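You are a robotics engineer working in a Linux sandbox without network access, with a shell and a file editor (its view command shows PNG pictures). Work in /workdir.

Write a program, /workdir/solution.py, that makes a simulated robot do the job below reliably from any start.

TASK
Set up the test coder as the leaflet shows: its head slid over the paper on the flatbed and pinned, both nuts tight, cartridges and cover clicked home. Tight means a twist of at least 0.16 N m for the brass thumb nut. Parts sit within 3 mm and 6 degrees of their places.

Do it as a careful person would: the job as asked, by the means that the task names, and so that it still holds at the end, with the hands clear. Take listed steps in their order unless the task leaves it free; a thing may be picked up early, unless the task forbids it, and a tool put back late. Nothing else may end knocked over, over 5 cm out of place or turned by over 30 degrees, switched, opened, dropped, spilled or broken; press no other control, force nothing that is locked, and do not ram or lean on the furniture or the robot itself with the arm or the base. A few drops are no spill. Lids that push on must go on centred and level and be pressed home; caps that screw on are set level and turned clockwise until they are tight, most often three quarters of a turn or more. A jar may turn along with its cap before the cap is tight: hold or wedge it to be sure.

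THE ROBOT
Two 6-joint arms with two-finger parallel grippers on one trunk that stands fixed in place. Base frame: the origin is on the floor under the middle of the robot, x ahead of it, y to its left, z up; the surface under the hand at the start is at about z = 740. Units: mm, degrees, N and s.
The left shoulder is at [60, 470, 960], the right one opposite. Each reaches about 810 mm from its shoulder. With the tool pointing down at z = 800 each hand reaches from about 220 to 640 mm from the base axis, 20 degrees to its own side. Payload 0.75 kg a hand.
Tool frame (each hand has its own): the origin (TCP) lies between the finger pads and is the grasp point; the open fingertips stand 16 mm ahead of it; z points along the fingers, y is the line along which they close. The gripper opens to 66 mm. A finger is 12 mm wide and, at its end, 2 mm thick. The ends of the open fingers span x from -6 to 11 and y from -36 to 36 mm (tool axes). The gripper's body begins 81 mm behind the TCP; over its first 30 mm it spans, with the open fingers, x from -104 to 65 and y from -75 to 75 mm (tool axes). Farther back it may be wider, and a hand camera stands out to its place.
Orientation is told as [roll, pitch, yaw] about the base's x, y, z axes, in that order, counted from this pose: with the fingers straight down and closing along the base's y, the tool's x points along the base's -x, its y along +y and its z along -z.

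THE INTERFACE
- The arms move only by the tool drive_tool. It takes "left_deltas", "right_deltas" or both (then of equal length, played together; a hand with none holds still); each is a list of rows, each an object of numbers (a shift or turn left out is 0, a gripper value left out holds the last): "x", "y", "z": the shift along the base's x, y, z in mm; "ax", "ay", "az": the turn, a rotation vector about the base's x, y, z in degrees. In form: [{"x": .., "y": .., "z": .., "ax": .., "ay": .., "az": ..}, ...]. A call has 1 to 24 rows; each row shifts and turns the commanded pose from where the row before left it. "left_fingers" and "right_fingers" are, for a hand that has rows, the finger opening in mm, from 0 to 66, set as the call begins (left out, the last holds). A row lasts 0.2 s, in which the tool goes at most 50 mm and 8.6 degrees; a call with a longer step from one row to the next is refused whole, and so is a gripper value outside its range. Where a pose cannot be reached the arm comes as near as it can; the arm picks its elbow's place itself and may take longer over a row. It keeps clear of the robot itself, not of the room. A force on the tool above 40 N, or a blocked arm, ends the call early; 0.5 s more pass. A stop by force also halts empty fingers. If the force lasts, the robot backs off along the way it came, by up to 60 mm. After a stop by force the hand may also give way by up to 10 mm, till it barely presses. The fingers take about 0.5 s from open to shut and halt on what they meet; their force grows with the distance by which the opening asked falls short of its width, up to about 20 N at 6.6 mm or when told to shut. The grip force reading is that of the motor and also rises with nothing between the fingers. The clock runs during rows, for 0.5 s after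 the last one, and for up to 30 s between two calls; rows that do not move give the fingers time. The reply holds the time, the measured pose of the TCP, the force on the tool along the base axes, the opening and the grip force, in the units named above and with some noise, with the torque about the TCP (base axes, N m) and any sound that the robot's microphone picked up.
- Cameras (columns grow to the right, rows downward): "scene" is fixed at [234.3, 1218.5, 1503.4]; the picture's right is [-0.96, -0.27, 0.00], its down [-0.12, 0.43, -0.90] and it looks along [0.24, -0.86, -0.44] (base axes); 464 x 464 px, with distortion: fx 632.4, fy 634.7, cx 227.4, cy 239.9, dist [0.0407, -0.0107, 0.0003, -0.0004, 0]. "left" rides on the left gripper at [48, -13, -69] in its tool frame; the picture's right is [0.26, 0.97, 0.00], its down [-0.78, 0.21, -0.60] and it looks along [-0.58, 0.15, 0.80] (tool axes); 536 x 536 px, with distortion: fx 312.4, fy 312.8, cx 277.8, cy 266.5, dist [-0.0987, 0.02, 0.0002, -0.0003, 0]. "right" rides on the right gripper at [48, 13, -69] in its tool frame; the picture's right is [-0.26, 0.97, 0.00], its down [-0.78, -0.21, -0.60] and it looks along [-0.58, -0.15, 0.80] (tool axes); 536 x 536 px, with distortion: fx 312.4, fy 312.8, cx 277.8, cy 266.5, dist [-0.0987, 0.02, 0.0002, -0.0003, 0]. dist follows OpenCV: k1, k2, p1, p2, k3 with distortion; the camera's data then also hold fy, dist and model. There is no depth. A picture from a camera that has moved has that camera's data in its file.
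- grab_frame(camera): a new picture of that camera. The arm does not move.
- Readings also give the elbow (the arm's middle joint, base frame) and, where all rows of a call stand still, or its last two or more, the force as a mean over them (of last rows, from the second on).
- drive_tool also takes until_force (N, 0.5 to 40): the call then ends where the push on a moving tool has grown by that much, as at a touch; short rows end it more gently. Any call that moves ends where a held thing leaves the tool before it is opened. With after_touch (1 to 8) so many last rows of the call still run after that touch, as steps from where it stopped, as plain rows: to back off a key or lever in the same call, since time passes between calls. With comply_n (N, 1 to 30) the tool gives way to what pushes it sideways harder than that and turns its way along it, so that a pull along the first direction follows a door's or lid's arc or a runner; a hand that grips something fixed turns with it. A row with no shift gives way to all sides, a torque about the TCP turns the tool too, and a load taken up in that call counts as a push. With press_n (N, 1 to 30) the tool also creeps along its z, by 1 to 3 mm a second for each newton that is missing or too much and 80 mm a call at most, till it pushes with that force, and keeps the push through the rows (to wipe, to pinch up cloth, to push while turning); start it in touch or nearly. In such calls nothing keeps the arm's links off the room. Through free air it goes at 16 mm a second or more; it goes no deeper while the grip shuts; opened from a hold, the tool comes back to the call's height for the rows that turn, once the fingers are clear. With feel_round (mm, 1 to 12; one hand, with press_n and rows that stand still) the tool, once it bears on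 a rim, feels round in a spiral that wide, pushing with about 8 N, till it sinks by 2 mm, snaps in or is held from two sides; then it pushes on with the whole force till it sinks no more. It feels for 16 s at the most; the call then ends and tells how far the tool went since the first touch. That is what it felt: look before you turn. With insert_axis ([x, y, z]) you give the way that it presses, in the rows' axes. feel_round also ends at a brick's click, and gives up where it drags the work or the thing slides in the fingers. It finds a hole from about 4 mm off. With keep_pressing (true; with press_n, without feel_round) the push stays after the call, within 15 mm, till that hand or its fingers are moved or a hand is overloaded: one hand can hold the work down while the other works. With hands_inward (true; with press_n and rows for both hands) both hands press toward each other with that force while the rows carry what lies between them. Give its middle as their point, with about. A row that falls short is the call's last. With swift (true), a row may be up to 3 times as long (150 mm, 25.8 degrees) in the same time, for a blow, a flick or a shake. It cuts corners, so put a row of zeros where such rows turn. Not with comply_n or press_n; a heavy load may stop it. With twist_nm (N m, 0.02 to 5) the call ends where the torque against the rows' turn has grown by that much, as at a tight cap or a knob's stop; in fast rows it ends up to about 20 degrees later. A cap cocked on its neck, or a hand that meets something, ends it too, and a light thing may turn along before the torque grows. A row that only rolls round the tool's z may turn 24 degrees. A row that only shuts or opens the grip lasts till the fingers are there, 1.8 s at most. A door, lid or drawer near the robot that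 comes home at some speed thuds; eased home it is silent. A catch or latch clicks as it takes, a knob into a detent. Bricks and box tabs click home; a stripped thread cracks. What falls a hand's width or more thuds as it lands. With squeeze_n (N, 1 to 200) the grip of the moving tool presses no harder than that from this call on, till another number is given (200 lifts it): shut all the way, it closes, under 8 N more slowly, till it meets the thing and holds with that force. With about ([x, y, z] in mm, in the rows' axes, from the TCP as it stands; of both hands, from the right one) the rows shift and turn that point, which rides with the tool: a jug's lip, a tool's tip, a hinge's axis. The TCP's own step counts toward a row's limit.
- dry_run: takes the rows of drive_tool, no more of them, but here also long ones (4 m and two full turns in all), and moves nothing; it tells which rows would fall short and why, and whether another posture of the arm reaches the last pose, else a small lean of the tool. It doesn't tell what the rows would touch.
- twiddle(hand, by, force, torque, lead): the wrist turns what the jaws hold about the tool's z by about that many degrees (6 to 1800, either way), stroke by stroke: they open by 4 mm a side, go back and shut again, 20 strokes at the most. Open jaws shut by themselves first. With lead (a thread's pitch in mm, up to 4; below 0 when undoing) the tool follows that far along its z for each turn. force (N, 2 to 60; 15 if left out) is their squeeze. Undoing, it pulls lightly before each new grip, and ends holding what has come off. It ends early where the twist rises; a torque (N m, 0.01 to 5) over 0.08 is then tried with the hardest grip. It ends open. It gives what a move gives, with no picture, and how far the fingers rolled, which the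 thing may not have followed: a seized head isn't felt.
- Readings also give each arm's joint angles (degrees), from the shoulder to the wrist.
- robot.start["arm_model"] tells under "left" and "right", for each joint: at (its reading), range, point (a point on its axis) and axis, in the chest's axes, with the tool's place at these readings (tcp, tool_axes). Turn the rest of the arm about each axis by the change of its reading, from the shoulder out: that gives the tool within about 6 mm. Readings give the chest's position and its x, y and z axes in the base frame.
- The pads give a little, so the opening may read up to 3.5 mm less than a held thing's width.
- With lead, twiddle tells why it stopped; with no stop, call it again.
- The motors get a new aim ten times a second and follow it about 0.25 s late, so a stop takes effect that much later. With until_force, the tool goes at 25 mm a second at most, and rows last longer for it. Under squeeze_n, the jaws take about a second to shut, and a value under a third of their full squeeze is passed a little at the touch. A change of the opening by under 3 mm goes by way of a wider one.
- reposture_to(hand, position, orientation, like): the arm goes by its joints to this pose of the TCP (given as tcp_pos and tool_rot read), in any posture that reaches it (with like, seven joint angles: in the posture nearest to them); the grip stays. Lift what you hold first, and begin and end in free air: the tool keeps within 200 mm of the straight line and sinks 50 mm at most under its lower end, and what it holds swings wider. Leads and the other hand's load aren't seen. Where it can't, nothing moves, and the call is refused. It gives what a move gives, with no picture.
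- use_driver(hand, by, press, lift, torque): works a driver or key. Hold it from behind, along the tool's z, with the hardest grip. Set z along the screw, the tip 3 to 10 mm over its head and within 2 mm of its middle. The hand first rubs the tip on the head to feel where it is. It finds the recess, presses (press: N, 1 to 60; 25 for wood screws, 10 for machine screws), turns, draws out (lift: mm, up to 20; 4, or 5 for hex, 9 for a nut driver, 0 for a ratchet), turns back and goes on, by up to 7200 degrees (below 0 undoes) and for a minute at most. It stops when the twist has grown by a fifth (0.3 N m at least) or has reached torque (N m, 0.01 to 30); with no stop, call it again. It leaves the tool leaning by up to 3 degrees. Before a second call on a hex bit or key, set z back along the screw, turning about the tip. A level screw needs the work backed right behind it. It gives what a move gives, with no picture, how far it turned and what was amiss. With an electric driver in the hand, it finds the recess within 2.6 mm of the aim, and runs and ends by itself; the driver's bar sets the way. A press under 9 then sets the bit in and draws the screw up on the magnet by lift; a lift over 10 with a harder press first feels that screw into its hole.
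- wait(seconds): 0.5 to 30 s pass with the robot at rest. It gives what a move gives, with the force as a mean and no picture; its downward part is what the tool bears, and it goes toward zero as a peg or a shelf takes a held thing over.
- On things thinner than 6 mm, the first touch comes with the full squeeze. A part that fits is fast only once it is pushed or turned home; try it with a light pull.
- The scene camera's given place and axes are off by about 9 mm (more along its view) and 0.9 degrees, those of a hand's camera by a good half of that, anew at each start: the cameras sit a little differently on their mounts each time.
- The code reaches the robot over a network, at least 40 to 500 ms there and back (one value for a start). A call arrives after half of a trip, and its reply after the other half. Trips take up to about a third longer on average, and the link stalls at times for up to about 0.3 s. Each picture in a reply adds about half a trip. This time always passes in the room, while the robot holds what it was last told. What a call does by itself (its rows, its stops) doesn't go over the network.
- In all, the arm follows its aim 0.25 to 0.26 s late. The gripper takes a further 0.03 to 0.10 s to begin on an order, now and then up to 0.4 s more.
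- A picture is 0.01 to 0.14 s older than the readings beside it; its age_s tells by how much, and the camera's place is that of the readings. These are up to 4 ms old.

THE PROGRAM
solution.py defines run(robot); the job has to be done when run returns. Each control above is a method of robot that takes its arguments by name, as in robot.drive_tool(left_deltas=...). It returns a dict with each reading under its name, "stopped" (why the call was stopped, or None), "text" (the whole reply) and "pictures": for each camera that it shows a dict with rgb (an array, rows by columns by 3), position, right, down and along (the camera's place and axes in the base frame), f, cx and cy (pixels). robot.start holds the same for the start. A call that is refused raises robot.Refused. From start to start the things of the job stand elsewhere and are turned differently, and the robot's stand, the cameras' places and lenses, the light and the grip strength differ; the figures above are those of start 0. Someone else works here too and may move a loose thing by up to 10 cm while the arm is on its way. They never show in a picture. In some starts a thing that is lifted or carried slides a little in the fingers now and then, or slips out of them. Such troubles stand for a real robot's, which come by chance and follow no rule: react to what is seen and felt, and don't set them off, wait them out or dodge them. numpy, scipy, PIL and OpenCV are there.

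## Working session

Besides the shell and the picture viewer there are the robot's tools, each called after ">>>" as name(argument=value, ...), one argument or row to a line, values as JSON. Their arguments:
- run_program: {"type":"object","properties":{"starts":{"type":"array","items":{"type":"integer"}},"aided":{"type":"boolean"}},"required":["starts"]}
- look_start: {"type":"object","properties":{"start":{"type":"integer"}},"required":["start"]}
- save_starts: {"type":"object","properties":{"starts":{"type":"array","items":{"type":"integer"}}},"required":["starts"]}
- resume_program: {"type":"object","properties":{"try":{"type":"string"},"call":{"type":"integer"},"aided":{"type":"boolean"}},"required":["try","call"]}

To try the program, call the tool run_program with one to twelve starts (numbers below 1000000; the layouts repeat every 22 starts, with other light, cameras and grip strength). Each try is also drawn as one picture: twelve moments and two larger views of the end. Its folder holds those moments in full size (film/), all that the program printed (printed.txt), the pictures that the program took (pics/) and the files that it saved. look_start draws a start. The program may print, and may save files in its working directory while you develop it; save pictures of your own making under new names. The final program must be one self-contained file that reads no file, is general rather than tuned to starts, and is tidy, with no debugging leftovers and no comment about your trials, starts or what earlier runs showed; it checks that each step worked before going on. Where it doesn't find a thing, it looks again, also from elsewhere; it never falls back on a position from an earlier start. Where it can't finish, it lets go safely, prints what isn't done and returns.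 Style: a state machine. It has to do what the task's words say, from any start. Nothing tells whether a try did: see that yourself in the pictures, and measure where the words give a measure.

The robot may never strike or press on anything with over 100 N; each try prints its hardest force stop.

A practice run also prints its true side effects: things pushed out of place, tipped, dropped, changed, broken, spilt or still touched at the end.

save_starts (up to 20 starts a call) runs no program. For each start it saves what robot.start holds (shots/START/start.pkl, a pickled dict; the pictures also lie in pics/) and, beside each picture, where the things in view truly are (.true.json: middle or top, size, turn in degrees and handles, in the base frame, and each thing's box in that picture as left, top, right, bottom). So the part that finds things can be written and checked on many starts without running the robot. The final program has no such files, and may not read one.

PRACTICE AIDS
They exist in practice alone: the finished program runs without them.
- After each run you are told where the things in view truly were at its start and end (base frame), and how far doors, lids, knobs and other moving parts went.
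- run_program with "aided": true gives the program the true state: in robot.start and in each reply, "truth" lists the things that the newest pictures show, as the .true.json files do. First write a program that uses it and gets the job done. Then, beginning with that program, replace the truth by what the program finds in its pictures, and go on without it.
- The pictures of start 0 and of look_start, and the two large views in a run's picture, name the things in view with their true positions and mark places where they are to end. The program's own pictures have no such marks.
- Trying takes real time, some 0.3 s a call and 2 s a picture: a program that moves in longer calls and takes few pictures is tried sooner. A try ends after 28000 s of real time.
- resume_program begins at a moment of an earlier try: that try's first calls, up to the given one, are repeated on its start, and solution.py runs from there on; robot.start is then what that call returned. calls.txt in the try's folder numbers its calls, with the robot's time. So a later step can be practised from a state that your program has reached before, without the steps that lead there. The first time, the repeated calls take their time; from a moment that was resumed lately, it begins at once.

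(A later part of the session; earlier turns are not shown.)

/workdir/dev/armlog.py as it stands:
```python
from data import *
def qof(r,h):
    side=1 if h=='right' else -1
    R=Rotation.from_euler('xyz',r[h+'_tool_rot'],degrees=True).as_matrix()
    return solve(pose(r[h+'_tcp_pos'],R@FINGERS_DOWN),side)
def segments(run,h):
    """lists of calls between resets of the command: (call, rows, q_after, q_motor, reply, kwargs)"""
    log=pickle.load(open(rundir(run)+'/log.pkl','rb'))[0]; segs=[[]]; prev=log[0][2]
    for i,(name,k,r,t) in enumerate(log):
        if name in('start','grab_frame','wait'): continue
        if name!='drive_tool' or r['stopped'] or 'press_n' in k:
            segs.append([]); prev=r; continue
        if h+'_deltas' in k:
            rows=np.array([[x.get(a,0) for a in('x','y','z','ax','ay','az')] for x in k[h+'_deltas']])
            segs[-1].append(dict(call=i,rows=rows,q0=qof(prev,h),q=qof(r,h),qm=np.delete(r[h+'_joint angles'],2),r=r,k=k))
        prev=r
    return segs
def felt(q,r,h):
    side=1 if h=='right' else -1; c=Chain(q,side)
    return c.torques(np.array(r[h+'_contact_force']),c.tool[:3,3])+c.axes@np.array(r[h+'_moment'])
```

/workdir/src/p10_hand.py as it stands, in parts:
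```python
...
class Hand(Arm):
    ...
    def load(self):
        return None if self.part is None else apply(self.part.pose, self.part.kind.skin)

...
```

```bash
cd /workdir; cat src/p5_arm.py
```

```text
from p4_things import *  # local
# ---------------------------------------------------------------------------------------------
# The arms: kinematics, calibration against the coder, and moves that allow for joint friction.
# Joint vectors hold the six joints that move, as the motors read them.
# ---------------------------------------------------------------------------------------------

LINKS = np.array([305.9, 300.05, 199.8])
ELBOW_BEND = 11.22
JOINT_LOW = np.array([-170, -95, 22, -150, 14, -171])
JOINT_HIGH = np.array([170, 68.6, 165, 150, 122, 171])
SHOULDER_END = 68.0
PLAY = np.array([0.12, 0.74, 0.42, 0.16, 0.16, 0.17])
SCATTER = np.array([0.08, 0.14, 0.25, 0.11, 0.16, 0.11])
GIVE = np.array([0.15, 0.15, 0.14, 0.6, 0.6, 0.6])
FINGERS_DOWN = np.diag([-1.0, 1.0, -1.0])
ROW_SHIFT, ROW_TURN, ROW_ROLL, ROWS_A_CALL = 48.0, 8.3, 22.0, 24
BLOCKED = 4.2


def about(axis, angle):
    """Rotation matrices about the x (0), y (1) or z axis (2), for an array of angles."""
    c, s = np.cos(angle * RAD), np.sin(angle * RAD)
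    R = np.zeros(np.shape(angle) + (3, 3))
    i, j = (axis + 1) % 3, (axis + 2) % 3
    R[..., axis, axis], R[..., i, i], R[..., j, j], R[..., i, j], R[..., j, i] = 1, c, c, -s, s
    return R


class Chain:
    """An arm's links at the joint vectors q, in the robot's base frame."""

    def __init__(self, q, side, links=LINKS):
        q = np.moveaxis(np.asarray(q, float), -1, 0)
        plane = about(2, side * q[0])
        forearm = plane @ about(1, q[1] + q[2])
        rolled = forearm @ about(2, side * q[3])
        R = rolled @ about(1, q[4]) @ about(2, side * q[5])
        self.shoulder = np.array([60, -470 * side, 960.0]) + 0 * R[..., 0]
        self.elbow = self.shoulder + links[0] * (plane @ about(1, q[1] + ELBOW_BEND))[..., 2]
        self.wrist = self.elbow + links[1] * forearm[..., 2]
        self.tool = np.zeros(R.shape[:-2] + (4, 4))
        self.tool[..., :3, :3], self.tool[..., :3, 3], self.tool[..., 3, 3] = R, self.wrist + links[2] * R[..., 2], 1
        self.axes = np.stack([side * plane[..., 2], plane[..., 1], plane[..., 1], side * forearm[..., 2],
                              rolled[..., 1], side * R[..., 2]], -2)
        self.pivots = np.stack([self.shoulder, self.shoulder, self.elbow] + [self.wrist] * 3, -2)

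    def torques(self, force, place):
        """The torque (N m) at each joint of a force on the hand."""
        return (np.cross(place[..., None, :] - self.pivots, force) * self.axes).sum(-1) / 1000

    def sag(self):
        """How far the arm's weight takes each joint from its aim."""
        weight = -7.85 * EZ
        upper = self.torques(weight, 0.32 * self.shoulder + 0.68 * self.elbow) * (1, 1, 0, 0, 0, 0)
        lower = self.torques(weight, 0.45 * self.elbow + 0.55 * self.wrist) * (1, 1, 1, 0, 0, 0)
        hand = self.torques(weight, (self.tool @ (-8, 0, -125, 1))[..., :3])
        return GIVE * (upper + lower + hand)


def solve(T, side, links=LINKS):
    """Joint vectors for tool poses in the robot's base frame; not a number where out of reach."""
    R = T[..., :3, :3]
    x, y, z = np.moveaxis(T[..., :3, 3] - links[2] * R[..., 2] - (60, -470 * side, 960), -1, 0)
    heading, rise, span = np.arctan2(y, x) / RAD, np.arctan2(np.hypot(x, y), z) / RAD, np.sqrt(x * x + y * y + z * z)
    with np.errstate(invalid="ignore"):
        upper = rise - np.arccos((links[0] ** 2 + span ** 2 - links[1] ** 2) / (2 * links[0] * span)) / RAD
        lower = rise + np.arccos((links[1] ** 2 + span ** 2 - links[0] ** 2) / (2 * links[1] * span)) / RAD
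    W = np.swapaxes(about(2, heading) @ about(1, lower), -1, -2) @ R
    return np.stack([side * heading, upper - ELBOW_BEND, lower - upper + ELBOW_BEND,
                     side * np.arctan2(W[..., 1, 2], W[..., 0, 2]) / RAD,
                     np.arccos(np.clip(W[..., 2, 2], -1, 1)) / RAD,
                     side * np.arctan2(W[..., 2, 1], -W[..., 2, 0]) / RAD], -1)


def differences(A, B):
    """Like `difference`, for rows of poses."""
    turns = Rotation.from_matrix(A[:, :3, :3] @ np.swapaxes(B[:, :3, :3], 1, 2)).as_rotvec(degrees=True)
    return np.c_[A[:, :3, 3] - B[:, :3, 3], turns]


def between(A, B, shares):
    """Poses on the straight way from A to B."""
    step = difference(B, A)
    return np.array([displaced(A, share * step) for share in shares])


def eased(rows):
    """Shares of the way at the end of each row, for a move that starts and stops gently."""
    speeds = np.minimum(1, np.minimum(np.arange(1, rows + 1) / 1.5, np.arange(rows, 0, -1) / 2.5))
    return np.cumsum(speeds) / speeds.sum()


class Calibration:
    """Where the tool truly is, in the coder's frame, at given joint readings.

    It is learnt from sightings: camera poses found by fitting the coder's shape to pictures. The
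    unknowns are the base's pose, the joints' offsets, the links' lengths and the camera's mount.
    """

    SPREAD = np.r_[60, 60, 4, 0.35, 0.35, 5, 1.2, 0.6, 0.7, 2.8, 2.5, 2.5, 1.2, 1.2, 1.0, 0.6, 0.4, 0.6, 0.2, 0.2, 0.2]
    READING_NOISE = np.diag(np.square([0.4, 0.4, 0.4, 0.08, 0.08, 0.08]))

    def __init__(self, side, mount):
        self.side, self.rough_mount, self.rough_base = side, mount, np.eye(4)
        self.values = np.zeros(21)
        self.sightings = []
        self.adopt(self.values)

    def adopt(self, values):
        self.base = displaced(self.rough_base, values[:6])
        self.offsets, self.links = values[6:12], LINKS + values[12:15]
        self.mount = displaced(self.rough_mount, values[15:])

    def place(self, base=None, mount=None):
        self.rough_base = self.rough_base if base is None else base
        self.rough_mount = self.rough_mount if mount is None else mount
        self.adopt(self.values)
        if self.sightings:
            self.refit()

    def chain(self, q):
        return Chain(q + self.offsets, self.side, self.links)

    def tool(self, q):
        return self.base @ self.chain(q).tool

    def joints(self, T):
        return solve(inverse(self.base) @ T, self.side, self.links) - self.offsets

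    def learn(self, q, camera, covariance):
        self.sightings.append((q, camera, np.linalg.cholesky(np.linalg.inv(covariance + self.READING_NOISE)).T))
        self.refit()

    def refit(self):
        q, cameras, whiten = (np.array(column) for column in zip(*self.sightings[-80:]))

        def misfit(values):
            self.adopt(values)
            return np.einsum("nij,nj->ni", whiten, differences(self.tool(q) @ self.mount, cameras))

        for _ in range(2):
            now = misfit(self.values)
            J = np.stack([(misfit(self.values + 0.01 * e) - now) / 0.01 for e in np.eye(21)], -1).reshape(-1, 21)
            w = np.repeat(1 / (1 + (now ** 2).sum(1) / 50) ** 0.5 if len(q) > 3 else np.ones(len(q)), 6)
            normal = J.T @ (J * w[:, None]) + np.diag(self.SPREAD ** -2)
            self.values = self.values - np.linalg.solve(normal, J.T @ (w * now.ravel()) + self.values / self.SPREAD ** 2)
        self.adopt(self.values)


class Arm:
    """Drives one arm. Poses given to it are true tool poses in the coder's frame.

    A joint only moves once its aim leads it by its play. So every move first takes up the play in
    the direction of travel, and the estimate of the aim is corrected by how the joints follow it.
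    """

    def __init__(self, robot, name):
        self.robot, self.name, self.side = robot, name, 1 if name == "right" else -1
        self.calibration = Calibration(self.side, MOUNTS[name])
        self.trim = np.zeros(6)
        self.has_clicked = False
        self.take(robot.start)
        self.forget_aim()

    def take(self, reply):
        R = Rotation.from_euler("xyz", reply[self.name + "_tool_rot"], degrees=True).as_matrix()
        by_motors = np.delete(np.array(reply[self.name + "_joint angles"], float), 2)
        by_pose = solve(pose(reply[self.name + "_tcp_pos"], R @ FINGERS_DOWN), self.side)
        self.q = by_pose if np.abs(by_pose - by_motors).max() < 0.5 else by_motors
        self.force = np.array(reply[self.name + "_contact_force"], float)
        self.twist = float(np.dot(reply[self.name + "_moment"], R[:, 2]))
        self.opening = float(reply[self.name + "_gripper_width"])
        self.has_clicked = self.has_clicked or any(sound in str(reply.get("heard")) for sound in ("snap", "click"))
        self.reply = reply

    def forget_aim(self):
        self.aim = Chain(self.q - Chain(self.q, self.side).sag(), self.side).tool
        self.doubt = (2 * PLAY + 0.3) ** 2
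        self.ways = np.zeros(6)

    @property
    def tool(self):
        return displaced(self.calibration.tool(self.q), self.trim)

    def joints(self, T):
        return self.calibration.joints(displaced(T, -self.trim))

    def slack(self):
        """How far each joint's aim leads it."""
        return np.nan_to_num(solve(self.aim, self.side) - self.q + Chain(self.q, self.side).sag())

    @property
    def is_blocked(self):
        return self.force[2] > BLOCKED

    def send(self, aims, fingers=None, row_turn=ROW_TURN, **options):
        """Plays the aims as rows. Tells whether all of them were played."""
        rows = []
        for aim in aims:
            step = difference(aim, self.aim)
            parts = int(max(np.linalg.norm(step[:3]) / ROW_SHIFT, np.linalg.norm(step[3:]) / row_turn)) + 1
            rows += [dict(zip(("x", "y", "z", "ax", "ay", "az"), np.round(step / parts, 4).tolist()))] * parts
            self.aim = aim
        if fingers is not None:
            options[self.name + "_fingers"] = float(np.clip(fingers, 0, OPEN))
        for first in range(0, len(rows), ROWS_A_CALL):
            self.take(self.robot.drive_tool(**{self.name + "_deltas": rows[first:first + ROWS_A_CALL]}, **options))
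            if self.reply["stopped"] or "out of reach" in self.reply["text"]:
                self.forget_aim()
                return False
        return True

    def aims_along(self, path, pushes=None):
        """Aims that take the joints along the path, and the way each joint last goes."""
        path = np.vstack([self.q, path])
        ways, slacks = np.zeros(6), []
        last = path[0].copy()
        for k in range(1, len(path)):
            ahead = path[min(k + 1, len(path) - 1)] - last
            moving = np.abs(ahead) > 0.025
            ways[moving], last[moving] = np.sign(ahead[moving]), path[k, moving]
            slacks.append(ways * PLAY)
        chain = Chain(path, self.side)
        aims = path - chain.sag() + np.array(slacks[:1] + slacks)
        if pushes is not None:
            forces = np.vstack([np.zeros(3), pushes]) @ self.calibration.base[:3, :3]
            aims += GIVE * chain.torques(forces[:, None], chain.tool[:, :3, 3])
        aims[:, 1], aims[:, 2] = np.minimum(aims[:, 1], SHOULDER_END), np.maximum(aims[:, 2], ELBOW_BEND + 3)
        return list(Chain(aims, self.side).tool), ways

    def follow(self, path, free=True, rest=0, pushes=None, fingers=None):
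        """Goes along a path of joint vectors; in free air the arm learns where its aim is."""
        before = self.q
        aims, ways = self.aims_along(path, pushes)
        if not self.send(aims + aims[-1:] * rest, fingers):
            return False
        self.doubt += np.minimum(0.4, 0.05 + 0.01 * np.abs(self.q - before).sum()) ** 2 + (0.2 * PLAY * (ways - self.ways)) ** 2
        self.ways = np.where(ways == 0, self.ways, ways)
        if free and not self.is_blocked:
            self.correct_aim(ways, before)
        return True

    def correct_aim(self, ways, before):
        """A joint that has moved trails its aim by its play, and none trails it by more."""
        slack, moved = self.slack(), self.q - before
        ways = np.where(ways == 0, np.sign(moved) * (np.abs(moved) > SCATTER), ways)
        trailing = np.where(ways == 0, np.clip(slack, -PLAY, PLAY), ways * PLAY)
        gain = self.doubt / (self.doubt + SCATTER ** 2)
        self.doubt *= 1 - gain * np.abs(ways)
        self.aim = Chain(self.q - Chain(self.q, self.side).sag() + slack + gain * (trailing - slack), self.side).tool

    def swing(self, stops, speed=1.0, fingers=None):
        """Goes through the given joint vectors, all joints in step between one and the next."""
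        corners = np.vstack([self.q, stops])
        path = np.vstack([np.linspace(a, b, 12, endpoint=False) for a, b in zip(corners, corners[1:])] + [corners[-1]])
        tools = Chain(path, self.side).tool
        steps = differences(tools[1:], tools[:-1])
        rows = np.maximum(np.linalg.norm(steps[:, :3], axis=1) / ROW_SHIFT, np.linalg.norm(steps[:, 3:], axis=1) / ROW_TURN)
        rows = np.r_[0, np.cumsum(rows + 1e-6)]
        marks = rows[-1] * eased(int(rows[-1] / (0.95 * speed) + 2.5))
        return self.follow(np.stack([np.interp(marks, rows, joint) for joint in path.T], 1), rest=1, fingers=fingers)

    def line_to(self, goal, step):
        """Joint vectors on the straight way to a pose, about `step` mm apart."""
        start, way = self.tool, difference(goal, self.tool)
        rows = int(max(np.linalg.norm(way[:3]) / step, np.linalg.norm(way[3:]) / 5) + 1.5)
        path = np.array([self.joints(T) for T in between(start, goal, eased(rows))])
        return path[np.isfinite(path).all(1)]

    def glide(self, goal, step=12.0, free=True, rest=1, fingers=None):
        """Goes straight to a pose."""
        path = self.line_to(goal, step)
        return len(path) > 0 and self.follow(path, free, rest, fingers=fingers)

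    def rub(self, point, shifts, forces):
        """Shifts a point that rides with the tool while it bears down with these forces.

        The wrist alone moves it sideways, since a turn of the shoulder or the elbow would upset the force.
        """
        chain, base = self.calibration.chain(self.q), self.calibration.base[:3, :3]
        slopes = np.c_[np.cross(chain.axes, apply(chain.tool, point) - chain.pivots) @ base.T * RAD, chain.axes[:, 2]]
        slopes *= np.array([0, 1, 0, 1, 1, 1])[:, None]
        path = self.q + shifts @ np.linalg.solve(slopes @ slopes.T + 0.05 * np.eye(6), slopes[:, :3]).T
        path[:, 1] = np.maximum.accumulate(np.maximum(path[:, 1], self.q[1] + 0.03))
        return self.follow(path, False, 1, np.outer(np.broadcast_to(forces, len(path)), -EZ))

    def ease(self):
        """Takes the load off the hand: the aim goes to the middle of each joint's play."""
        self.ways = np.zeros(6)
        self.send([Chain(self.q - Chain(self.q, self.side).sag(), self.side).tool])

    def roll(self, angle, step=ROW_ROLL, fingers=None, **options):
        """Turns the hand about its own axis, once the fingers have gone to their opening."""
        aims = [self.aim @ spin(share * angle) for share in np.linspace(0, 1, int(abs(angle) / step) + 2)[1:]]
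        return self.send([self.aim] * (0 if fingers is None else 4) + aims, fingers, ROW_ROLL + 1, **options)

    def miss(self, goal, point=TIP):
        """How far a point that rides with the tool lies from where it would at the goal."""
        return apply(self.tool, point) - apply(goal, point)

    def settle(self, goal, tolerance=0.5, point=TIP, tries=4):
        """Corrects until the point lies within the tolerance of where it would at the goal."""
        for _ in range(tries):
            if np.linalg.norm(self.miss(goal, point) * (1, 1, 0.5)) < tolerance or not self.glide(goal, 4.0):
                break
        return np.linalg.norm(self.miss(goal, point) * (1, 1, 0.5)) < 2 * tolerance

    def set_fingers(self, opening, **options):
        self.send([self.aim] * 2, opening, **options)
```

```bash
cd /workdir; cat tools/t_calls.py; cd tools; timeout 100 python3 t_calls.py 026_start66 right 219 226 | cut -c1-260; timeout 100 python3 t_calls.py 026_start76 right 101 108 | cut -c1-260
```

```text
import sys; sys.path.insert(0,'/workdir/dev')
from armlog import *
run,h,a,b=sys.argv[1],sys.argv[2],int(sys.argv[3]),int(sys.argv[4])
log=pickle.load(open(rundir(run)+'/log.pkl','rb'))[0]
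np.set_printoptions(precision=1,suppress=True,linewidth=220)
for i in range(a,b+1):
    n,k,r,t=log[i]
    if h+'_tcp_pos' not in r: print(i,n); continue
    rows=k.get(h+'_deltas',[]); s=np.sum([[x.get(c,0) for c in('x','y','z','ax','ay','az')] for x in rows],0) if rows else ''
    print(i,n[:5],len(rows),s,{a:b for a,b in k.items() if 'deltas' not in a},'tcp',np.array(r[h+'_tcp_pos']),'F',np.array(r[h+'_contact_force']),'M',r[h+'_moment'],'w',r[h+'_gripper_width'],'q6 %.0f'%r[h+'_joint angles'][6],(r['stopped'] or '')[:14],r.get('heard') or '')
219 drive 4 [-2.7  1.4  5.5  0.6 -1.6 -0.1] {} tcp [ 392.8 -211.9  818.4] F [ 6.1  3.8 -3.6] M [-0.08, 0.2, -0.01] w 24.5 q6 -149  
220 grab_frame
221 drive 4 [ -2.1  -2.6 -14.9  -1.    1.1  -0.2] {} tcp [ 391.7 -212.9  812.9] F [-2.  -1.7  0.2] M [0.11, -0.13, 0.02] w 24.5 q6 -149  
222 drive 4 [ 4.7  4.6  2.1  0.6 -0.8  0.1] {} tcp [ 394.3 -210.8  814. ] F [-4.9 -3.2  1.1] M [-0.07, 0.08, -0.04] w 24.5 q6 -149  
223 drive 23 [-4.  -4.1 -8.1 -0.9  1.3 -0.1] {} tcp [ 394.  -212.   807.4] F [ 0.2  0.4 -2.4] M [0.29, 0.06, -0.04] w 24.5 q6 -149 stopped in row 
224 drive 7 [-1.9 -1.5 -8.5 -0.5  0.7 -0. ] {} tcp [ 394.1 -212.   807.3] F [-4.8 -4.9 11.1] M [0.22, -0.15, 0.03] w 24.5 q6 -149  
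225 drive 14 [   0.     0.     0.     0.4    1.4 -300. ] {} tcp [ 394.7 -213.   806.3] F [-1.9 -1.6  9.7] M [-0.17, -0.03, 0.09] w 24.5 q6 150  
226 drive 6 [ 5.8  2.8 20.7  0.9 -1.9  0.9] {} tcp [ 394.4 -212.8  806.5] F [  5.2   4.5 -18.2] M [0.2, -0.11, -0.06] w 24.5 q6 150  
101 drive 5 [ 1.7 -3.4  5.   0.7  0.   0.3] {} tcp [395.7   6.1 815.7] F [10.2 16.2 -2.4] M [-0.18, 0.07, -0.02] w 24.6 q6 -151  
102 grab_frame
103 drive 4 [ -2.7   3.6 -12.4  -0.2   0.2  -0. ] {} tcp [398.    9.5 818.8] F [4.1 6.  1. ] M [-0.19, -0.02, 0.06] w 24.6 q6 -151  
104 drive 5 [-3.8 -2.9 -9.4 -1.   0.8  0.3] {} tcp [394.8   7.3 811.2] F [2.5 4.4 1.6] M [-0.17, 0.03, 0.02] w 24.6 q6 -151  
105 drive 23 [ 1.7 -0.6 -4.   0.  -0.1  0.1] {} tcp [393.   9. 807.] F [3.2 5.  2.1] M [-0.11, -0.02, 0.01] w 24.9 q6 -151 stopped in row 
106 drive 7 [ -1.4  -1.9 -12.1  -0.8   0.6   0. ] {} tcp [393.3   9.3 806.7] F [6.4 8.8 9.7] M [-0.19, 0.15, 0.0] w 24.9 q6 -151  
107 drive 14 [   0.     0.     0.     2.6   -4.1 -300. ] {} tcp [395.4   7.8 806. ] F [-6.3 -9.8  4.3] M [0.13, -0.25, 0.05] w 24.8 q6 149  
108 drive 6 [ 5.4  2.8 27.   1.6 -1.8  0.4] {} tcp [395.2   7.7 806.1] F [  2.5   3.4 -13.8] M [0.19, -0.08, 0.04] w 24.8 q6 149  
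```

```bash
cd /workdir; cat src/p3_gripper.py src/p4_things.py; cat tools/t_l4.py
```

```text
from p2_vision import *  # local
# ---------------------------------------------------------------------------------------------
# The gripper, in its tool frame.
# ---------------------------------------------------------------------------------------------

OPEN = 66.0
TIP = np.array([2.5, 0.0, 16.0])
PINCH = np.array([2.5, 0.0, 10.0])

# Sections through a finger: z, the span in x, and the span in y beyond half the opening.
FINGER_SECTIONS = ((16.0, -2.0, 7.5, 0.0, 2.0), (-5.0, -9.7, 13.0, 2.1, 12.0), (-32.0, -19.5, 18.5, 4.8, 23.0),
                   (-48.0, -25.5, 28.5, 6.0, 26.0), (-68.0, -26.0, 24.0, 6.0, 27.0))
# The cameras' nominal poses, and boxes round the rest of the hand: a frame and the spans in its x, y and z.
MOUNTS = {"left": from_vector((47.75, -12.64, -68.6, -31.13, -23.98, 72.45)),
          "right": from_vector((47.8, 12.7, -69.86, -25.66, -33.36, 100.8))}
CAMERA_BOX = (-8, 8, -8, 8, -19, -2)
BODY_BOXES = ((np.eye(4), (-26, 20, -75, 75, -100, -79)), (np.eye(4), (20, 48, -16, 16, -90, -83)),
              (np.eye(4), (-62, -26, -15, 15, -126, -100)), (np.eye(4), (-38, 20, -26, 26, -225, -100)),
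              (from_vector((-82.5, 0, -104.7, 0, 25, 0)), (-21, 21, -21, 21, -25, 0)))


def finger_solids(opening):
    fingers = Shape()
    for side in (1, -1):
        rings = [[(x, side * (opening / 2 + y), z) for x in (x0, x1) for y in (y0, y1)]
                 for z, x0, x1, y0, y1 in FINGER_SECTIONS]
        fingers.hull(rings[0] + rings[1] + rings[2]).hull(rings[2] + rings[3] + rings[4])
    return fingers


def finger_edges(opening):
    """The outline of the fingers as their own camera sees it."""
    fingers = Shape(1.5)
    for side in (1, -1):
        def at(x, y, z):
            return np.array([x, side * (opening / 2 + y), z + 0.6])

        for a, b, out, weight in ((at(-2.46, 0.17, 13.56), at(-21.97, 5.62, -40), (-1, -side / 2, 0), 1),
                                  (at(-0.91, 0.01, 15.25), at(5.1, 0.1, 15.45), (0, -side, 0.3), 2),
                                  (at(7.96, 2.45, 14.27), at(15.95, 19.6, -25), (1, 0, 1), 1)):
            facing = unit((48, 0, -69) - a)
            fingers.line(a, b, facing, facing, out, DARK, weight, weight, np.eye(4))
    return fingers


def find_mount(views, nominal):
    """The camera's pose in the tool frame, from where its pictures show the fingers."""
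    views = [view.seen_from(nominal) for view in views]
    for view in views:
        view.blind = np.zeros_like(view.blind)
    shapes = [finger_edges(view.opening) for view in views]
    shifts = grid(*[np.arange(-13, 13.1, 1.0)] * 3)
    merit = np.zeros(len(shifts))
    for view, shape in zip(views, shapes):
        trace = Trace(view, shape)
        grey = cv2.GaussianBlur(np.log(view.tones).mean(2), (0, 0), 2.5)
        rise = np.dstack([cv2.Sobel(grey, cv2.CV_32F, *order) / 8 for order in ((1, 0), (0, 1))])
        pixels = view.project(trace.places[::5] + shifts[:, None])
        strength = (view.sample(rise, pixels) * trace.across[::5]).sum(2)
        merit += np.clip(strength, -0.05, 0.05) @ trace.weight[::5]
    frame = pose(nominal[:3, 3])
    fit = fit_shape(views, shapes, pose(shifts[merit.argmax()]), (5, 5, 5, 0.4, 0.4, 0.4), (8, 6, 4, 3, 2, 2),
                    frame, prior=np.eye(4))
    return inverse(fit.pose) @ nominal, fit.share
from p3_gripper import *  # local
# ---------------------------------------------------------------------------------------------
# The coder. Its frame has the origin on the table, under the paper's middle line, with x away
# from the robot. All planning is done in this frame.
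# ---------------------------------------------------------------------------------------------

BED = 22.9
STUD_X, DOWEL_X, STUD_Y, STUD_TOP = -54.6, -22.6, 61.1, 47.0
FORK_X, FORK_TOP, FORK_END_TOP = -96.7, 44.6, 38.5
RAIL_X, CARRIAGE_TOP = 114.8, 121.7
HOLDER_X, HOLDER_TOP, BAY_FLOOR, BAY_PITCH = 34.4, 68.6, 33.0, 24.05
RING_Y, RING_TOP = 57.15, 64.1
RACK_X, RACK_Y, RACK_TOP = 120.4, -250.2, 14.6
HEAD_PARKED = 145.3

ALONG_Y = pose(R=turn((90, 0, 0)))
FACING_ROBOT = pose(R=np.array([[0, 0, -1], [-1, 0, 0], [0, 1, 0]]))


def ground(X):
    """The height of what a part would rest on at these places: the flatbed or the table."""
    return BED * ((X[..., 0] > -115) & (X[..., 0] < 132) & (X[..., 1] > -129) & (X[..., 1] < 230))


def on_rack(X):
    return (np.abs(X[..., 0] - 90) < 52) & (np.abs(X[..., 1] - RACK_Y) < 76)


def coder_frame():
    """The flatbed with its paper, studs, forks and rail, and the rack beside it."""
    s = Shape(4.0)
    s.box(-114.8, 132, -129, 229.6, 0, 22, weight=0.2, crease=0, head=0)
    s.patch(rectangle(-110.9, 94.1, 49.2, 222.3), BED, weight=0.6, sides=(1, 2, 3))
    s.patch(rectangle(-110.9, 94.1, -122.3, -49.2), BED, weight=0.6, sides=(0, 1, 3))
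    s.patch(rectangle(-113.4, 130, -49.2, 49.2), BED, (0.7, 0.6, -0.3), sides=(0, 2))
    for k in range(5):
        x = -110.8 + 52.1 * k
        s.patch(rectangle(x, x + 46, -43.4, 43.4), BED, (-0.3, -0.1, 0.95), 1.2, None if k < 4 else (3,))
    for side in (1, -1):
        s.cylinder(STUD_X, side * STUD_Y, 2.9, BED, STUD_TOP, weight=0.5, crease=0, head=0)
        s.cylinder(DOWEL_X, side * STUD_Y, 2.9, BED, 34, weight=0.5, crease=0, head=0)
        s.box(FORK_X - 10.9, FORK_X + 10.9, *sorted((side * 61.55, side * 65.05)), BED, FORK_END_TOP, crease=0.3)
        for way in (1, -1):
            prong = np.array([(4.6, BED), (10.9, BED), (10.9, FORK_TOP), (7.2, FORK_TOP), (4.6, 40.9)])
            s.prism((prong * (way, 1) + (FORK_X, 0))[::way], *sorted((side * 53.27, side * 61.05)),
                    crease=0.3, frame=ALONG_Y)
            s.box(*sorted((61.5 + way * 5.3, 61.5 + way * 11.8)), *sorted((RACK_Y + side * 52, RACK_Y + side * 60)),
                  1, 22.6, weight=0.5, crease=0.3, foot=0)
    s.cylinder(152, 43, 22, -57, 57, weight=0, frame=ALONG_Y)
    s.box(100.4, 128.7, 216.8, 228.1, 22, 116.5, weight=0.6, crease=0.2, foot=0)
    s.box(100.4, 128.7, -127.6, -116.6, 22, 116.5, weight=0.6, crease=0.2, foot=0)
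    s.box(104.6, 125, -120, 220, 79.3, 110.4).hole(RAIL_X, 0, 4.46, 110.4)
    s.box(101.3, 139.4, RACK_Y - 75, RACK_Y + 75, 0, RACK_TOP, foot=0)
    s.hole(RACK_X, RACK_Y + 40, 4.55, RACK_TOP).hole(RACK_X, RACK_Y - 40, 9.4, RACK_TOP)
    s.patch(rectangle(39.4, 101.3, RACK_Y - 75, RACK_Y + 75), 1, DARK, 0.5, (0, 2, 3))
    return s


def coder_head():
    """The carriage with the cartridge holder and the ring, standing over the paper."""
    s = Shape(3.0)
    s.box(94.6, 134.8, -31.7, 31.7, 113, CARRIAGE_TOP, foot=0).hole(RAIL_X, 0, 4.46, CARRIAGE_TOP)
    s.box(94.6, 103.5, -31.7, 31.7, 44, 114, weight=0.6, crease=0.3, head=0)
    s.box(126, 134.8, -31.7, 31.7, 70, 114, weight=0)
    s.box(57, 96, -19.8, 19.8, 48, 63.8, weight=0.5, crease=0.3, foot=0)
    s.box(10.05, 58.75, -38.4, 38.4, BAY_FLOOR, HOLDER_TOP, foot=0.3)
    for y in (-BAY_PITCH, 0, BAY_PITCH):
        s.patch(rectangle(HOLDER_X - 20.55, HOLDER_X + 20.55, y - 10.47, y + 10.47), HOLDER_TOP, DARK)
        s.patch(rectangle(y - 10.75, y + 10.75, 52, 67.3), -10.05, BRIGHT, 0.6, (1, 2, 3), FACING_ROBOT)
    s.cylinder(HOLDER_X, RING_Y, 14.55, 51.4, RING_TOP, weight=0.6, crease=0.4, foot=0.3)
    return s.hole(HOLDER_X, RING_Y, 9.36, RING_TOP, 0.8)
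import sys; sys.path.insert(0,'/workdir/dev')
from t_exh2 import *
s,k,xy=HARD[int(sys.argv[1])]
sc,hands,M=layout(s); p=min(sc.parts,key=lambda p:np.linalg.norm(p.middle[:2]-xy)); k=p.kind; G=list(k.grips)
print(to_vector(p.pose))
for hy in (0,145.3):
  for g in G:
    if g[0][0]<0: continue
    k.grips=[g]
    sc.head_y=hy; ob=sc.obstacles(p); t=time.time()
    for h in hands:
        m=rough_move(h,ob,p,0)
        if m.cost<60: print('head %3.0f rough %.1f'%(hy,m.cost),m.hand.name[0],m.grip,g[2],m.trial,'room %.1f'%m.room,m.hand.joints(m.tool),'cam','up' if m.tool[2,0]>0 else 'dn',flush=True)
```

```bash
cd /workdir; cat src/p7_parts.py; cat dev/lay.py | head -40
```

```text
from p6_sight import *  # local
# ---------------------------------------------------------------------------------------------
# The loose parts. A part's frame has its origin under its middle and z up, as it ends.
# ---------------------------------------------------------------------------------------------

KEYS = {"green": (-0.65, 0.75, -0.1), "yellow": (0.45, 0.35, -0.8), "orange": (0.75, -0.05, -0.7),
        "red": (0.8, -0.4, -0.4), "blue": (-0.6, -0.2, 0.8), "dark": (0, 0, 0)}


class Grasp:
    """A tool pose in a part's frame, with the part's width between the fingers."""

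    def __init__(self, T, width, cost=0.0, is_rough=False):
        self.pose, self.width, self.cost, self.is_rough = T, width, cost, is_rough


def grasps_round(point, axis, width, cost=0.0, pinch=PINCH):
    """The grasps that pinch at the point along the axis, from every side."""
    grasps = []
    for lean, y in itertools.product(np.arange(-180, 180, 7.5), (axis, -axis)):
        z = turn(lean * axis) @ (EY if axis is EZ else -EZ)
        R = np.c_[np.cross(y, z), y, z]
        grasps.append(Grasp(pose(point - R @ pinch, R), width, cost))
    return grasps


class Kind:
    """What is known of a sort of part.

    `grips` lists places to pinch it: the point, the closing axis, the width there and a cost;
    a place that costs more than 3 only serves for a rough grasp.
    `twins` are the turns about its axis that leave it the same, `stances` the ways it can rest,
    and `double` is a turn after which it looks much the same, save for white `lettering` at some points.
    """

    def __init__(self, name, colour, shape, grips, twins, stances, double=None, lettering=None):
        self.name, self.colour, self.shape, self.double, self.lettering = name, colour, shape, double, lettering
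        self.grips = [(*grip, 0.0)[:4] for grip in grips]
        self.grasps = [grasp for grip in self.grips if grip[3] <= 3 for grasp in grasps_round(*grip)]
        self.twins = np.array(twins)
        self.is_round = len(twins) > 2
        self.level_grip = 0.14 if self.is_round else 0.7
        self.points = np.vstack(shape.corners)
        self.middle = (self.points.min(0) + self.points.max(0)) / 2
        self.height = self.points[:, 2].max()
        self.radius = np.linalg.norm(self.points - self.middle, axis=1).max()
        self.insides = [c.mean(0) + 0.7 * ((c[:, None] + c).reshape(-1, 3)[::1 + len(c) // 4] / 2 - c.mean(0))
                        for c in shape.corners[:2]]
        self.skin = shape.edges[::max(1, len(shape.edges) // 60), Shape.PLACE]
        self.stances = [self.resting(turn(stance)) for stance in stances]

    def resting(self, R):
        middle = R @ self.middle
        return pose((-middle[0], -middle[1], -(self.points @ R.T)[:, 2].min()), R)


ROUND = [spin(a) for a in range(0, 360, 15)]
EITHER_WAY = [spin(0), spin(180)]


def guide_kind():
    s = Shape(2.0).box(-27.9, 27.9, -10.9, 10.9, 0, 16, key=KEYS["green"])
    s.hole(-16, 0, 3.4, 16).hole(16, 0, 3.4, 16)
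    grips = [((0, 0, 9.5), EY, 22), ((0, 0, 12.5), EY, 22, 1.5), ((0, 0, 9.5), EX, 56, 1.5), ((0, 0, 8), EZ, 16, 1)]
    grips += [((x, 0, 11), EY, 22, 2.5) for x in (-18, 18)]
    return Kind("paper guide", "green", s, grips, EITHER_WAY, [(0, 0, 0), (90, 0, 0)])


def nut_kind():
    s = Shape(1.5).cylinder(0, 0, 13, 6, 17.3).cylinder(0, 0, 8, 0, 6, weight=0.3, crease=0.25, foot=2, head=0)
    s.hole(0, 0, 3.1, 17.3).hole(0, 0, 3.9, 0, frame=spin(180, EX))
    grips = [((0, 0, z), EY, 26, cost, PINCH * EZ) for z, cost in ((12, 0), (14, 1.5), (9, 2), (7, 3))]
    boss_up = pose((0, 0, 23.3)) @ spin(180, EX)
    return Kind("thumb nut", "yellow", s, grips, ROUND, [(0, 0, 0), (180, 0, 0), (90, 0, 0)], boss_up)


def roller_kind():
    axle = shifted(ALONG_Y, (0, 0, 11))
    s = Shape(2.0).cylinder(0, 0, 11, -49, 49, frame=axle)
    s.cylinder(0, 0, 4, 49, 60.5, frame=axle, foot=0).cylinder(0, 0, 4, -60.5, -49, frame=axle, head=0)
    return Kind("roller", "dark", s, [((0, 0, 10), EX, 22)], EITHER_WAY, [(0, 0, 0)])


def pin_kind():
    s = Shape(1.5).cylinder(0, 0, 9.9, 28, 48, key=KEYS["orange"], head=0.6).cylinder(0, 0, 4, 5, 28, foot=0.5, head=0)
    s.cylinder(0, 0, 2.3, 0, 5, weight=0.5, head=0).cylinder(0, 0, 8, 48, 50, key=KEYS["orange"], weight=0.6, foot=0)
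    grips = [((0, 0, 38.5), EY, 20), ((0, 0, 44), EY, 20, 2), ((0, 0, 16), EY, 8, 3.1), ((0, 0, 9), EY, 8, 4)]
    end_for_end = pose((0, 0, 77)) @ spin(180, EX)
    return Kind("lock pin", "orange", s, grips, ROUND, [(0, 90, 0), (180, 0, 0)], end_for_end)


def eye_kind():
    s = Shape(1.5).cylinder(0, 0, 11.9, 24, 47, key=KEYS["yellow"]).cylinder(0, 0, 9, 0, 24, head=0, foot=0.3)
    s.cylinder(0, 0, 5, 47, 49, weight=0.5, foot=0.5)
    grips = [((0, 0, 36), EY, 24), ((0, 0, 41), EY, 24, 1)]
    end_for_end = pose((0, 0, 71)) @ spin(180, EX)
    return Kind("photo eye", "yellow", s, grips, ROUND, [(0, 0, 0), (0, 90, 0), (180, 0, 0)], end_for_end)


def cartridge_kind(name, colour):
    s = Shape(2.0).box(-19.8, 19.8, -9.9, 9.9, 0, 60, key=KEYS[colour])
    for side in EITHER_WAY:
        s.patch(rectangle(-16.2, 16.2, 16.7, 44.9), 9.9, BRIGHT, frame=side @ ALONG_Y)
    grips = [((0, 0, z), axis, width, cost) for z, cost in ((46, 0), (54, 1.5)) for axis, width in ((EX, 40), (EY, 20))]
    grips += [((side * x, 0, z), EY, 20, cost) for side in (1, -1) for x, z, cost in ((12, 53, 3), (17, 56, 6))]
    return Kind(name + " cartridge", colour, s, grips, EITHER_WAY, [(0, 0, 0), (90, 0, 0), (0, 90, 0)],
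                pose((0, 0, 60)) @ spin(180, EY), grid(np.arange(-12, 13, 2), (-10, 10), (48.5, 50, 51.5)))


def cover_kind():
    profile = [(-24.4, 0), (24.4, 0), (24.4, 50.2), (-5.7, 50.2), (-24.4, 33.5)]
    s = Shape(2.0).prism(profile, -38.4, 38.4, frame=ALONG_Y)
    s.patch(rectangle(-34.4, 34.4, 21.5, 27.2), 24.4, BRIGHT, 1.5, frame=FACING_ROBOT)
    grips = [((0, 0, 22), EX, 49), ((0, 0, 28), EX, 49, 0.7)] + [((0, y, 27), EX, 49, 3) for y in (-24, 24)]
    return Kind("cover", "dark", s, grips, [spin(0)],
                [(0, 0, 0), (0, 90, 0), (0, -90, 0), (90, 0, 0), (-90, 0, 0), (180, 0, 0)], spin(180))


GUIDE, NUT, ROLLER, PIN, EYE, COVER = guide_kind(), nut_kind(), roller_kind(), pin_kind(), eye_kind(), cover_kind()
BLACK, BLUE, RED = cartridge_kind("black", "dark"), cartridge_kind("blue", "blue"), cartridge_kind("red", "red")
STOCK = {GUIDE: 2, NUT: 2, ROLLER: 1, PIN: 1, BLACK: 1, BLUE: 1, RED: 1, COVER: 1, EYE: 1}


class Part:
    """A part that has been found. While a hand holds it, `pose` is in that hand's tool frame."""

    def __init__(self, kind, T):
        self.kind, self.pose = kind, T
        self.holder = None
        self.seat = None
        self.is_lodged = False
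        self.needs_turning = kind is NUT

    @property
    def shape(self):
        return self.kind.shape.at(self.pose)

    @property
    def middle(self):
        return apply(self.pose, self.kind.middle)


class Seat:
    """Where a part of some kind is to end, and how far above that it first meets the coder."""

    def __init__(self, kind, place, lead, side=""):
        self.kind, self.pose, self.lead = kind, pose(place), lead
        self.name = side + kind.name
        self.is_on_head = place[0] > 0
        self.clicks = kind in (BLACK, BLUE, RED, COVER)


SIDES = ((STUD_Y, "left "), (-STUD_Y, "right "))
SEATS = (*(Seat(GUIDE, ((STUD_X + DOWEL_X) / 2, y, BED), STUD_TOP - BED, side) for y, side in SIDES),
         *(Seat(NUT, (STUD_X, y, BED + 16), STUD_TOP - BED - 16, side) for y, side in SIDES),
         Seat(ROLLER, (FORK_X, 0, BED), FORK_END_TOP - BED - 7),
         Seat(PIN, (RAIL_X, 0, CARRIAGE_TOP - 28), 28),
         *(Seat(kind, (HOLDER_X, y, BAY_FLOOR), HOLDER_TOP - BAY_FLOOR)
           for kind, y in ((BLACK, BAY_PITCH), (BLUE, 0), (RED, -BAY_PITCH))),
         Seat(COVER, (HOLDER_X, 0, HOLDER_TOP), BAY_FLOOR + 60 - HOLDER_TOP),
         Seat(EYE, (HOLDER_X, RING_Y, RING_TOP - 22), 22))
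ROLLER_IN_RACK = pose((61.5, RACK_Y, 9))
from data import *
from layouts import things
LF=[(285,337,-7.5),(243,307,-18),(285,283,6),(249,380,-4.5),(288,313,-6),(294,313,-10.5),(321,307,0),(303,390,-9),(237,294,6),(312,277,-6),(315,284,-3),(252,377,4.5),(276,397,-19.5),(273,360,-18),(243,386,-1.5),(186,390,1.5),(243,404,6),(276,353,-16.5),(267,360,-9),(255,263,0),(195,297,-1.5),(255,374,1.5)]
EXTRA={16:[('paper guide',248,212,-2)],18:[('lock pin',668,297,-37)]}
def layout(s):
    T=things(s)+[dict(name=n,centre=[x,y,750],yaw=a) for n,x,y,a in EXTRA.get(s,[])]; H=[t for t in T if t['name']=='coder head'][0]['centre']; M=np.array([H[0]-74,H[1]-147,740.])
    sc=Scene(); sc.leaflet=on_table(*LF[s%22]); sc.parts=[p for p in (from_truth({**t,'p':t['centre']-M}) for t in T) if p]; sc.table=np.array([[-165,325],[-550,650.]])
    for p,k in zip([p for p in sc.parts if p.kind is BLUE],np.roll([BLACK,BLUE,RED],s)): p.kind=k
    rb=type('r',(),dict(Refused=KeyError,start=pickle.load(open(f'/workdir/shots/{s}/start.pkl','rb'))))
    hands=[Hand(rb,h,sc) for h in('left','right')]
    for h in hands: h.calibration.place(pose(-M))
    return sc,hands,M
```

```bash
cd /workdir/tools; cat t_exh2.py | head -20; timeout 550 python3 t_l4.py 2 2>&1 | cut -c1-220; tail -30 ../runs/025_start48/say.txt | cut -c1-200
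```

```text
# best room for each hard pick as a function of the closing axis's skew
import sys; sys.path.insert(0,'/workdir/dev')
from lay import *
import p8_plan
HARD=[(2,BLACK,(221,-31)),(3,PIN,(200,107)),(4,RED,(191,119)),(7,PIN,(198,83)),(13,PIN,(64,-146)),(14,PIN,(199,12)),(16,GUIDE,(248,-119)),(18,PIN,(218,197)),(0,RED,(190,224)),(2,GUIDE,(263,-130)),(6,RED,(230,125)),(15,RED,(205,42))]
R=Rotation.random(120000,random_state=0).as_matrix(); R=R[(R[:,2,2]<-.05)&(np.abs(R[:,2,1])<.75)]
if __name__=='__main__':
 for s,k,xy in [HARD[int(a)] for a in sys.argv[1:]]:
    sc,hands,M=layout(s); p=min(sc.parts,key=lambda p:np.linalg.norm(p.middle[:2]-xy)); k=p.kind
    pts={PIN:[(0,0,38)],GUIDE:[(0,0,11),(-20,0,11),(20,0,11)]}.get(k,[(0,0,54),(-13,0,54),(13,0,54)])
    print('L',s,k.name,p.middle,'base',p.middle+M,'axis',p.pose[:2,2 if k is PIN else 0])
    sc.head_y=0 if k is not GUIDE else 145.3; ob=sc.obstacles(p)
    for h in hands:
        rows=[]
        for pt in pts:
            T=np.tile(np.eye(4),(len(R),1,1)); T[:,:3,:3]=R; T[:,:3,3]=apply(p.pose,pt)-R@(2.5,0,13)
            q=h.calibration.joints(T); ok=np.flatnonzero(within_range(q))
            if not len(ok): continue
            room=np.concatenate([ob.room(h,q[ok[i:i+1500]],34) for i in range(0,len(ok),1500)])
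            y=R[ok,:,1]; tilt=np.abs(np.arcsin(y[:,2]))/RAD; ax=p.pose[:3,2 if k is PIN else 0]; skew=np.abs(np.arcsin(unit(y*(1,1,0))@ax))/RAD
[191. 119.   0.   0.   0. 172.]
head   0 rough 50.5 l [ 0.  0. 46.] 20 [  5.3  26.2  30.1 -10.9   3.2  28.6  -0.1  -0. ] room -6.5 [  36.6   68.3   34.2    3.5   38.5 -140.9] cam up
head   0 rough 23.6 l [ 0.  0. 54.] 20 [ -4.   23.8  32.1 -13.3   3.7  34.2  -0.1   0.1] room -1.6 [  35.3   68.    33.3    9.2   40.3 -154.7] cam up
head   0 rough 27.3 l [12.  0. 53.] 20 [  1.2 -21.7 -29.2  12.9   3.5  42.3   0.1   0.1] room -2.3 [36.6 67.6 32.5  3.1 44.3 34. ] cam dn
head   0 rough 22.4 l [17.  0. 56.] 20 [ -0.8 -28.  -25.2   8.8   3.8  42.4  -0.    0.9] room -0.7 [34.4 67.6 32.3 16.1 45.9 24.3] cam dn
head 145 rough 52.1 l [ 0.  0. 46.] 20 [-6.8 25.8 36.1 -3.8  3.9 24.1 -0.   0.2] room -7.4 [  35.7   66.8   39.3   13.    31.6 -159.1] cam up
head 145 rough 38.8 l [ 0.  0. 54.] 20 [-6.1 21.8 34.3 -8.8  3.2 44.  -0.   0.2] room -4.5 [  36.1   68.    33.7    6.7   38.7 -154.9] cam up
head 145 rough 42.7 l [12.  0. 53.] 20 [-8.9 23.  30.9 -9.2  1.2 42.4 -0.  -0.1] room -5.1 [  35.    67.7   33.8   13.6   42.4 -162.5] cam up
head 145 rough 45.0 l [17.  0. 56.] 20 [-10.  -25.6 -31.2   6.5   3.7  21.   -0.1  -0.1] room -4.8 [34.4 65.8 37.2 18.6 40.6 13.5] cam dn
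[285]    orient 0.78 77 [-0.1 -0.1  0.2 -0.  -0.  -0. ]
[285]    sees lock pin 0.72 0.84 93 [ 0.4  0.8 -0.1  0.   0.   1. ]
[289]   pick miss3 [-0.7  0.3  0.6] tight [-7.5 -1.3  2.8]
[290]   shut 18.7 of 20
[291]    held  0.72 56 [-1.8 -0.2 -0.   0.  -0.   0. ] foot [-1.4 -0.2 -0.9]
[293]    orient failed 0.93 28
[293] STATE carry cpu 133
[293] STATE fit cpu 133
[293] FIT lock pin cost 5.5 lean 68 q [ 49.7  43.   85.5 -94.7  45.4 -57.5]
[296]    orient 0.79 223 [ 0.1 -0.1  0.1 -0.  -0.  -0. ]
[298]    orient 0.77 209 [0.  0.1 0.1 0.  0.  0. ]
[301]   TRY lock pin None miss [-0.4  0.7  1. ] slid [-1.5  0.3 -8.8] 1.4
[303]   PRESS 4 [-1.5 -0.4 -1.8] 5.7 False
[307]    orient 0.81 270 [-0.1  0.  -0.   0.   0.  -0. ]
[307]   SEATED 0.84 64 excess -0.1
[307] STATE choose cpu 134
[307] STATE fetch cpu 134
[307] TROUBLE the black cartridge cannot be taken where it seems to lie
[307] STATE recover cpu 149
[308] STATE choose cpu 149
[308] STATE search cpu 149
[312]    orient 0.80 893 [-0.   0.1 -0.   0.   0.   0. ]
[314]    orient 0.76 559 [-0.1  0.2 -0.1 -0.   0.   0. ]
[316]    orient 0.72 622 [-0.   0.1 -0.1 -0.   0.  -0. ]
[316] found [('black cartridge', array([192.1, 118.9,  30. ]), np.float64(0.9999999868453883))]
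[316] STATE choose cpu 154
[316] STATE fetch cpu 154
[316] TROUBLE the black cartridge cannot be taken where it seems to lie
[316] STATE give_up cpu 168
[319] STATE report cpu 169
```

```bash
cd /workdir/tools; cat ../dev/rebuild.py; cat > t_stand.py <<'E'
import sys; sys.path.insert(0,'/workdir/dev')
from rebuild import *
import glob
for r in sorted(glob.glob('/workdir/runs/02[3-6]_*'))[:]:
    run=r.split('/')[-1]
    try: log=pickle.load(open(r+'/log.pkl','rb'))[0]
    except Exception as e: continue
    s=log[0][2]
    print(run,s['chest position'],s['chest axes'][0])
E
timeout 300 python3 t_stand.py | head -14; grep -E "FETCH|pick miss|shut|TROUBLE|REPLY" ../runs/020_start4/say.txt | tail -22 | cut -c1-220
```

```text
from data import *
def rebuild(run,call):
    """The job as it stood at a call: calibrations from the logged views, and the scene."""
    log,notes,vs=load(run); rb=type('r',(),dict(Refused=KeyError,start={**log[0][2]}))
    job=Job(rb); sc=job.scene; sc.is_found=True; sc.table=np.array([[-165,325],[-550,650.]])
    vs=[v for v in vs if v['call']<=call]; last=vs[-1]; sc.head_y,sc.leaflet=last['head_y'],last['leaflet']
    kinds={k.name:k for k in STOCK}
    for n,T,seated in last['parts']:
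        p=Part(kinds[n],T); p.needs_turning=False
        if seated: p.seat=min((s for s in SEATS if s.kind is p.kind),key=lambda s:np.linalg.norm(s.pose[:3,3]-T[:3,3]))
        sc.parts.append(p)
    H=[t for t in truths(log) if t['name']=='coder head'][0]['centre']; M=np.array([H[0]-74,H[1]-147,740.])
    for h in job.hands:
        mine=[v for v in vs if v['hand']==h.name and (v['share'] or 0)>0.6 and v['expected']>100][8:] or [v for v in vs if v['hand']==h.name and (v['share'] or 0)>0.6]
        c=h.calibration; c.place(pose(-M),mine[-1]['mount'])
        W=np.linalg.cholesky(np.linalg.inv(2*c.READING_NOISE)).T
        c.sightings=[(v['q'],v['pose'],W) for v in mine]
        for _ in range(3): c.refit()
        h.take(next(r for n,k,r,t in log[call::-1] if 'left_tcp_pos' in r)); h.last_view=mkview(log,mine[-1]); h.table_tone[:]=mine[-1]['table_tone']
    return job,log,vs,M
023_start0 [-0.2, -0.1, 960.0] [1.0, 0.0004, 0.0]
023_start14 [-0.0, 0.0, 960.0] [1.0, 0.0, 0.0]
023_start3 [0.1, 0.1, 960.0] [1.0, 0.0, 0.0]
024_start44 [-0.2, -0.0, 960.1] [1.0, 0.0, 0.0]
024_start45 [0.0, -0.2, 960.0] [1.0, 0.0, 0.0]
024_start49 [0.0, 0.0, 960.0] [1.0, 0.0004, 0.0]
024_start52 [-0.2, 0.0, 960.1] [1.0, 0.0, 0.0]
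024_start53 [-0.0, -0.0, 959.9] [1.0, 0.0, 0.0]
024_start54 [-0.0, -0.0, 960.0] [1.0, 0.0, 0.0]
024_start55 [-0.0, 0.1, 960.1] [1.0, 0.0, 0.0]
024_start56 [0.0, -0.0, 959.9] [1.0, 0.0, 0.0]
024_start58 [-0.1, -0.1, 960.1] [1.0, 0.0, 0.0]
024_start63 [0.1, -0.1, 960.1] [1.0, 0.0004, 0.0]
024_start64 [-0.1, -0.0, 960.0] [1.0, 0.0, 0.0]
[430]   shut 0.2 of 20.0
[432] TROUBLE the black cartridge did not come between the fingers
[434] FETCH black cartridge left cost 33.0 23.0 rough width 20.0 lean 38 [192.1 118.5  29.8] [ -3.7  26.2  29.1 -10.8   2.5  37.1  -0.2  -0.1]
[440]   pick miss3 [ 6.7 -2.  21.3] tight [-1.5  1.5 13.2]
[441]   pick miss4 [ 5.4 -2.1 20.6] [-5.9  3.2 13.9]
[442]   shut 0.0 of 20.0
[444] TROUBLE the black cartridge did not come between the fingers
[446] FETCH black cartridge left cost 30.2 20.2 rough width 20.0 lean 39 [192.2 119.2  29.9] [-3.5 28.  28.1 -7.5  3.7 35.1 -0.   0.2]
[452]   pick miss3 [10.6  2.7 19.7] tight [-9.1  8.2 14.3]
[453]   pick miss4 [10.2  3.  19.7] [12.3 -6.6 15.1]
[454]   shut 0.0 of 20.0
[456] TROUBLE the black cartridge did not come between the fingers
[458] FETCH black cartridge left cost 33.1 23.1 rough width 20.0 lean 38 [192.  118.9  29.9] [-1.4 28.  27.5 -9.8  2.4 32.5 -0.1  0. ]
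[464]   pick miss3 [ 9.7 -1.3 22.1] tight [-5.7  4.4 14.9]
[465]   pick miss4 [ 9.2 -1.1 21.7] [ 1.   0.8 12.7]
[466]   shut 0.0 of 20.0
[468] TROUBLE the black cartridge did not come between the fingers
[470] FETCH black cartridge left cost 29.8 19.8 rough width 20.0 lean 39 [192.2 119.   30. ] [-6.1 26.1 29.6 -9.   4.  41.1 -0.2 -0.3]
[476]   pick miss3 [ 5.1 -5.3 20.5] tight [-5.6  3.6 12.2]
[477]   pick miss4 [ 4.  -4.8 19. ] [ 3.  -2.5 10.9]
[478]   shut 0.0 of 20.0
[480] TROUBLE the black cartridge did not come between the fingers
```

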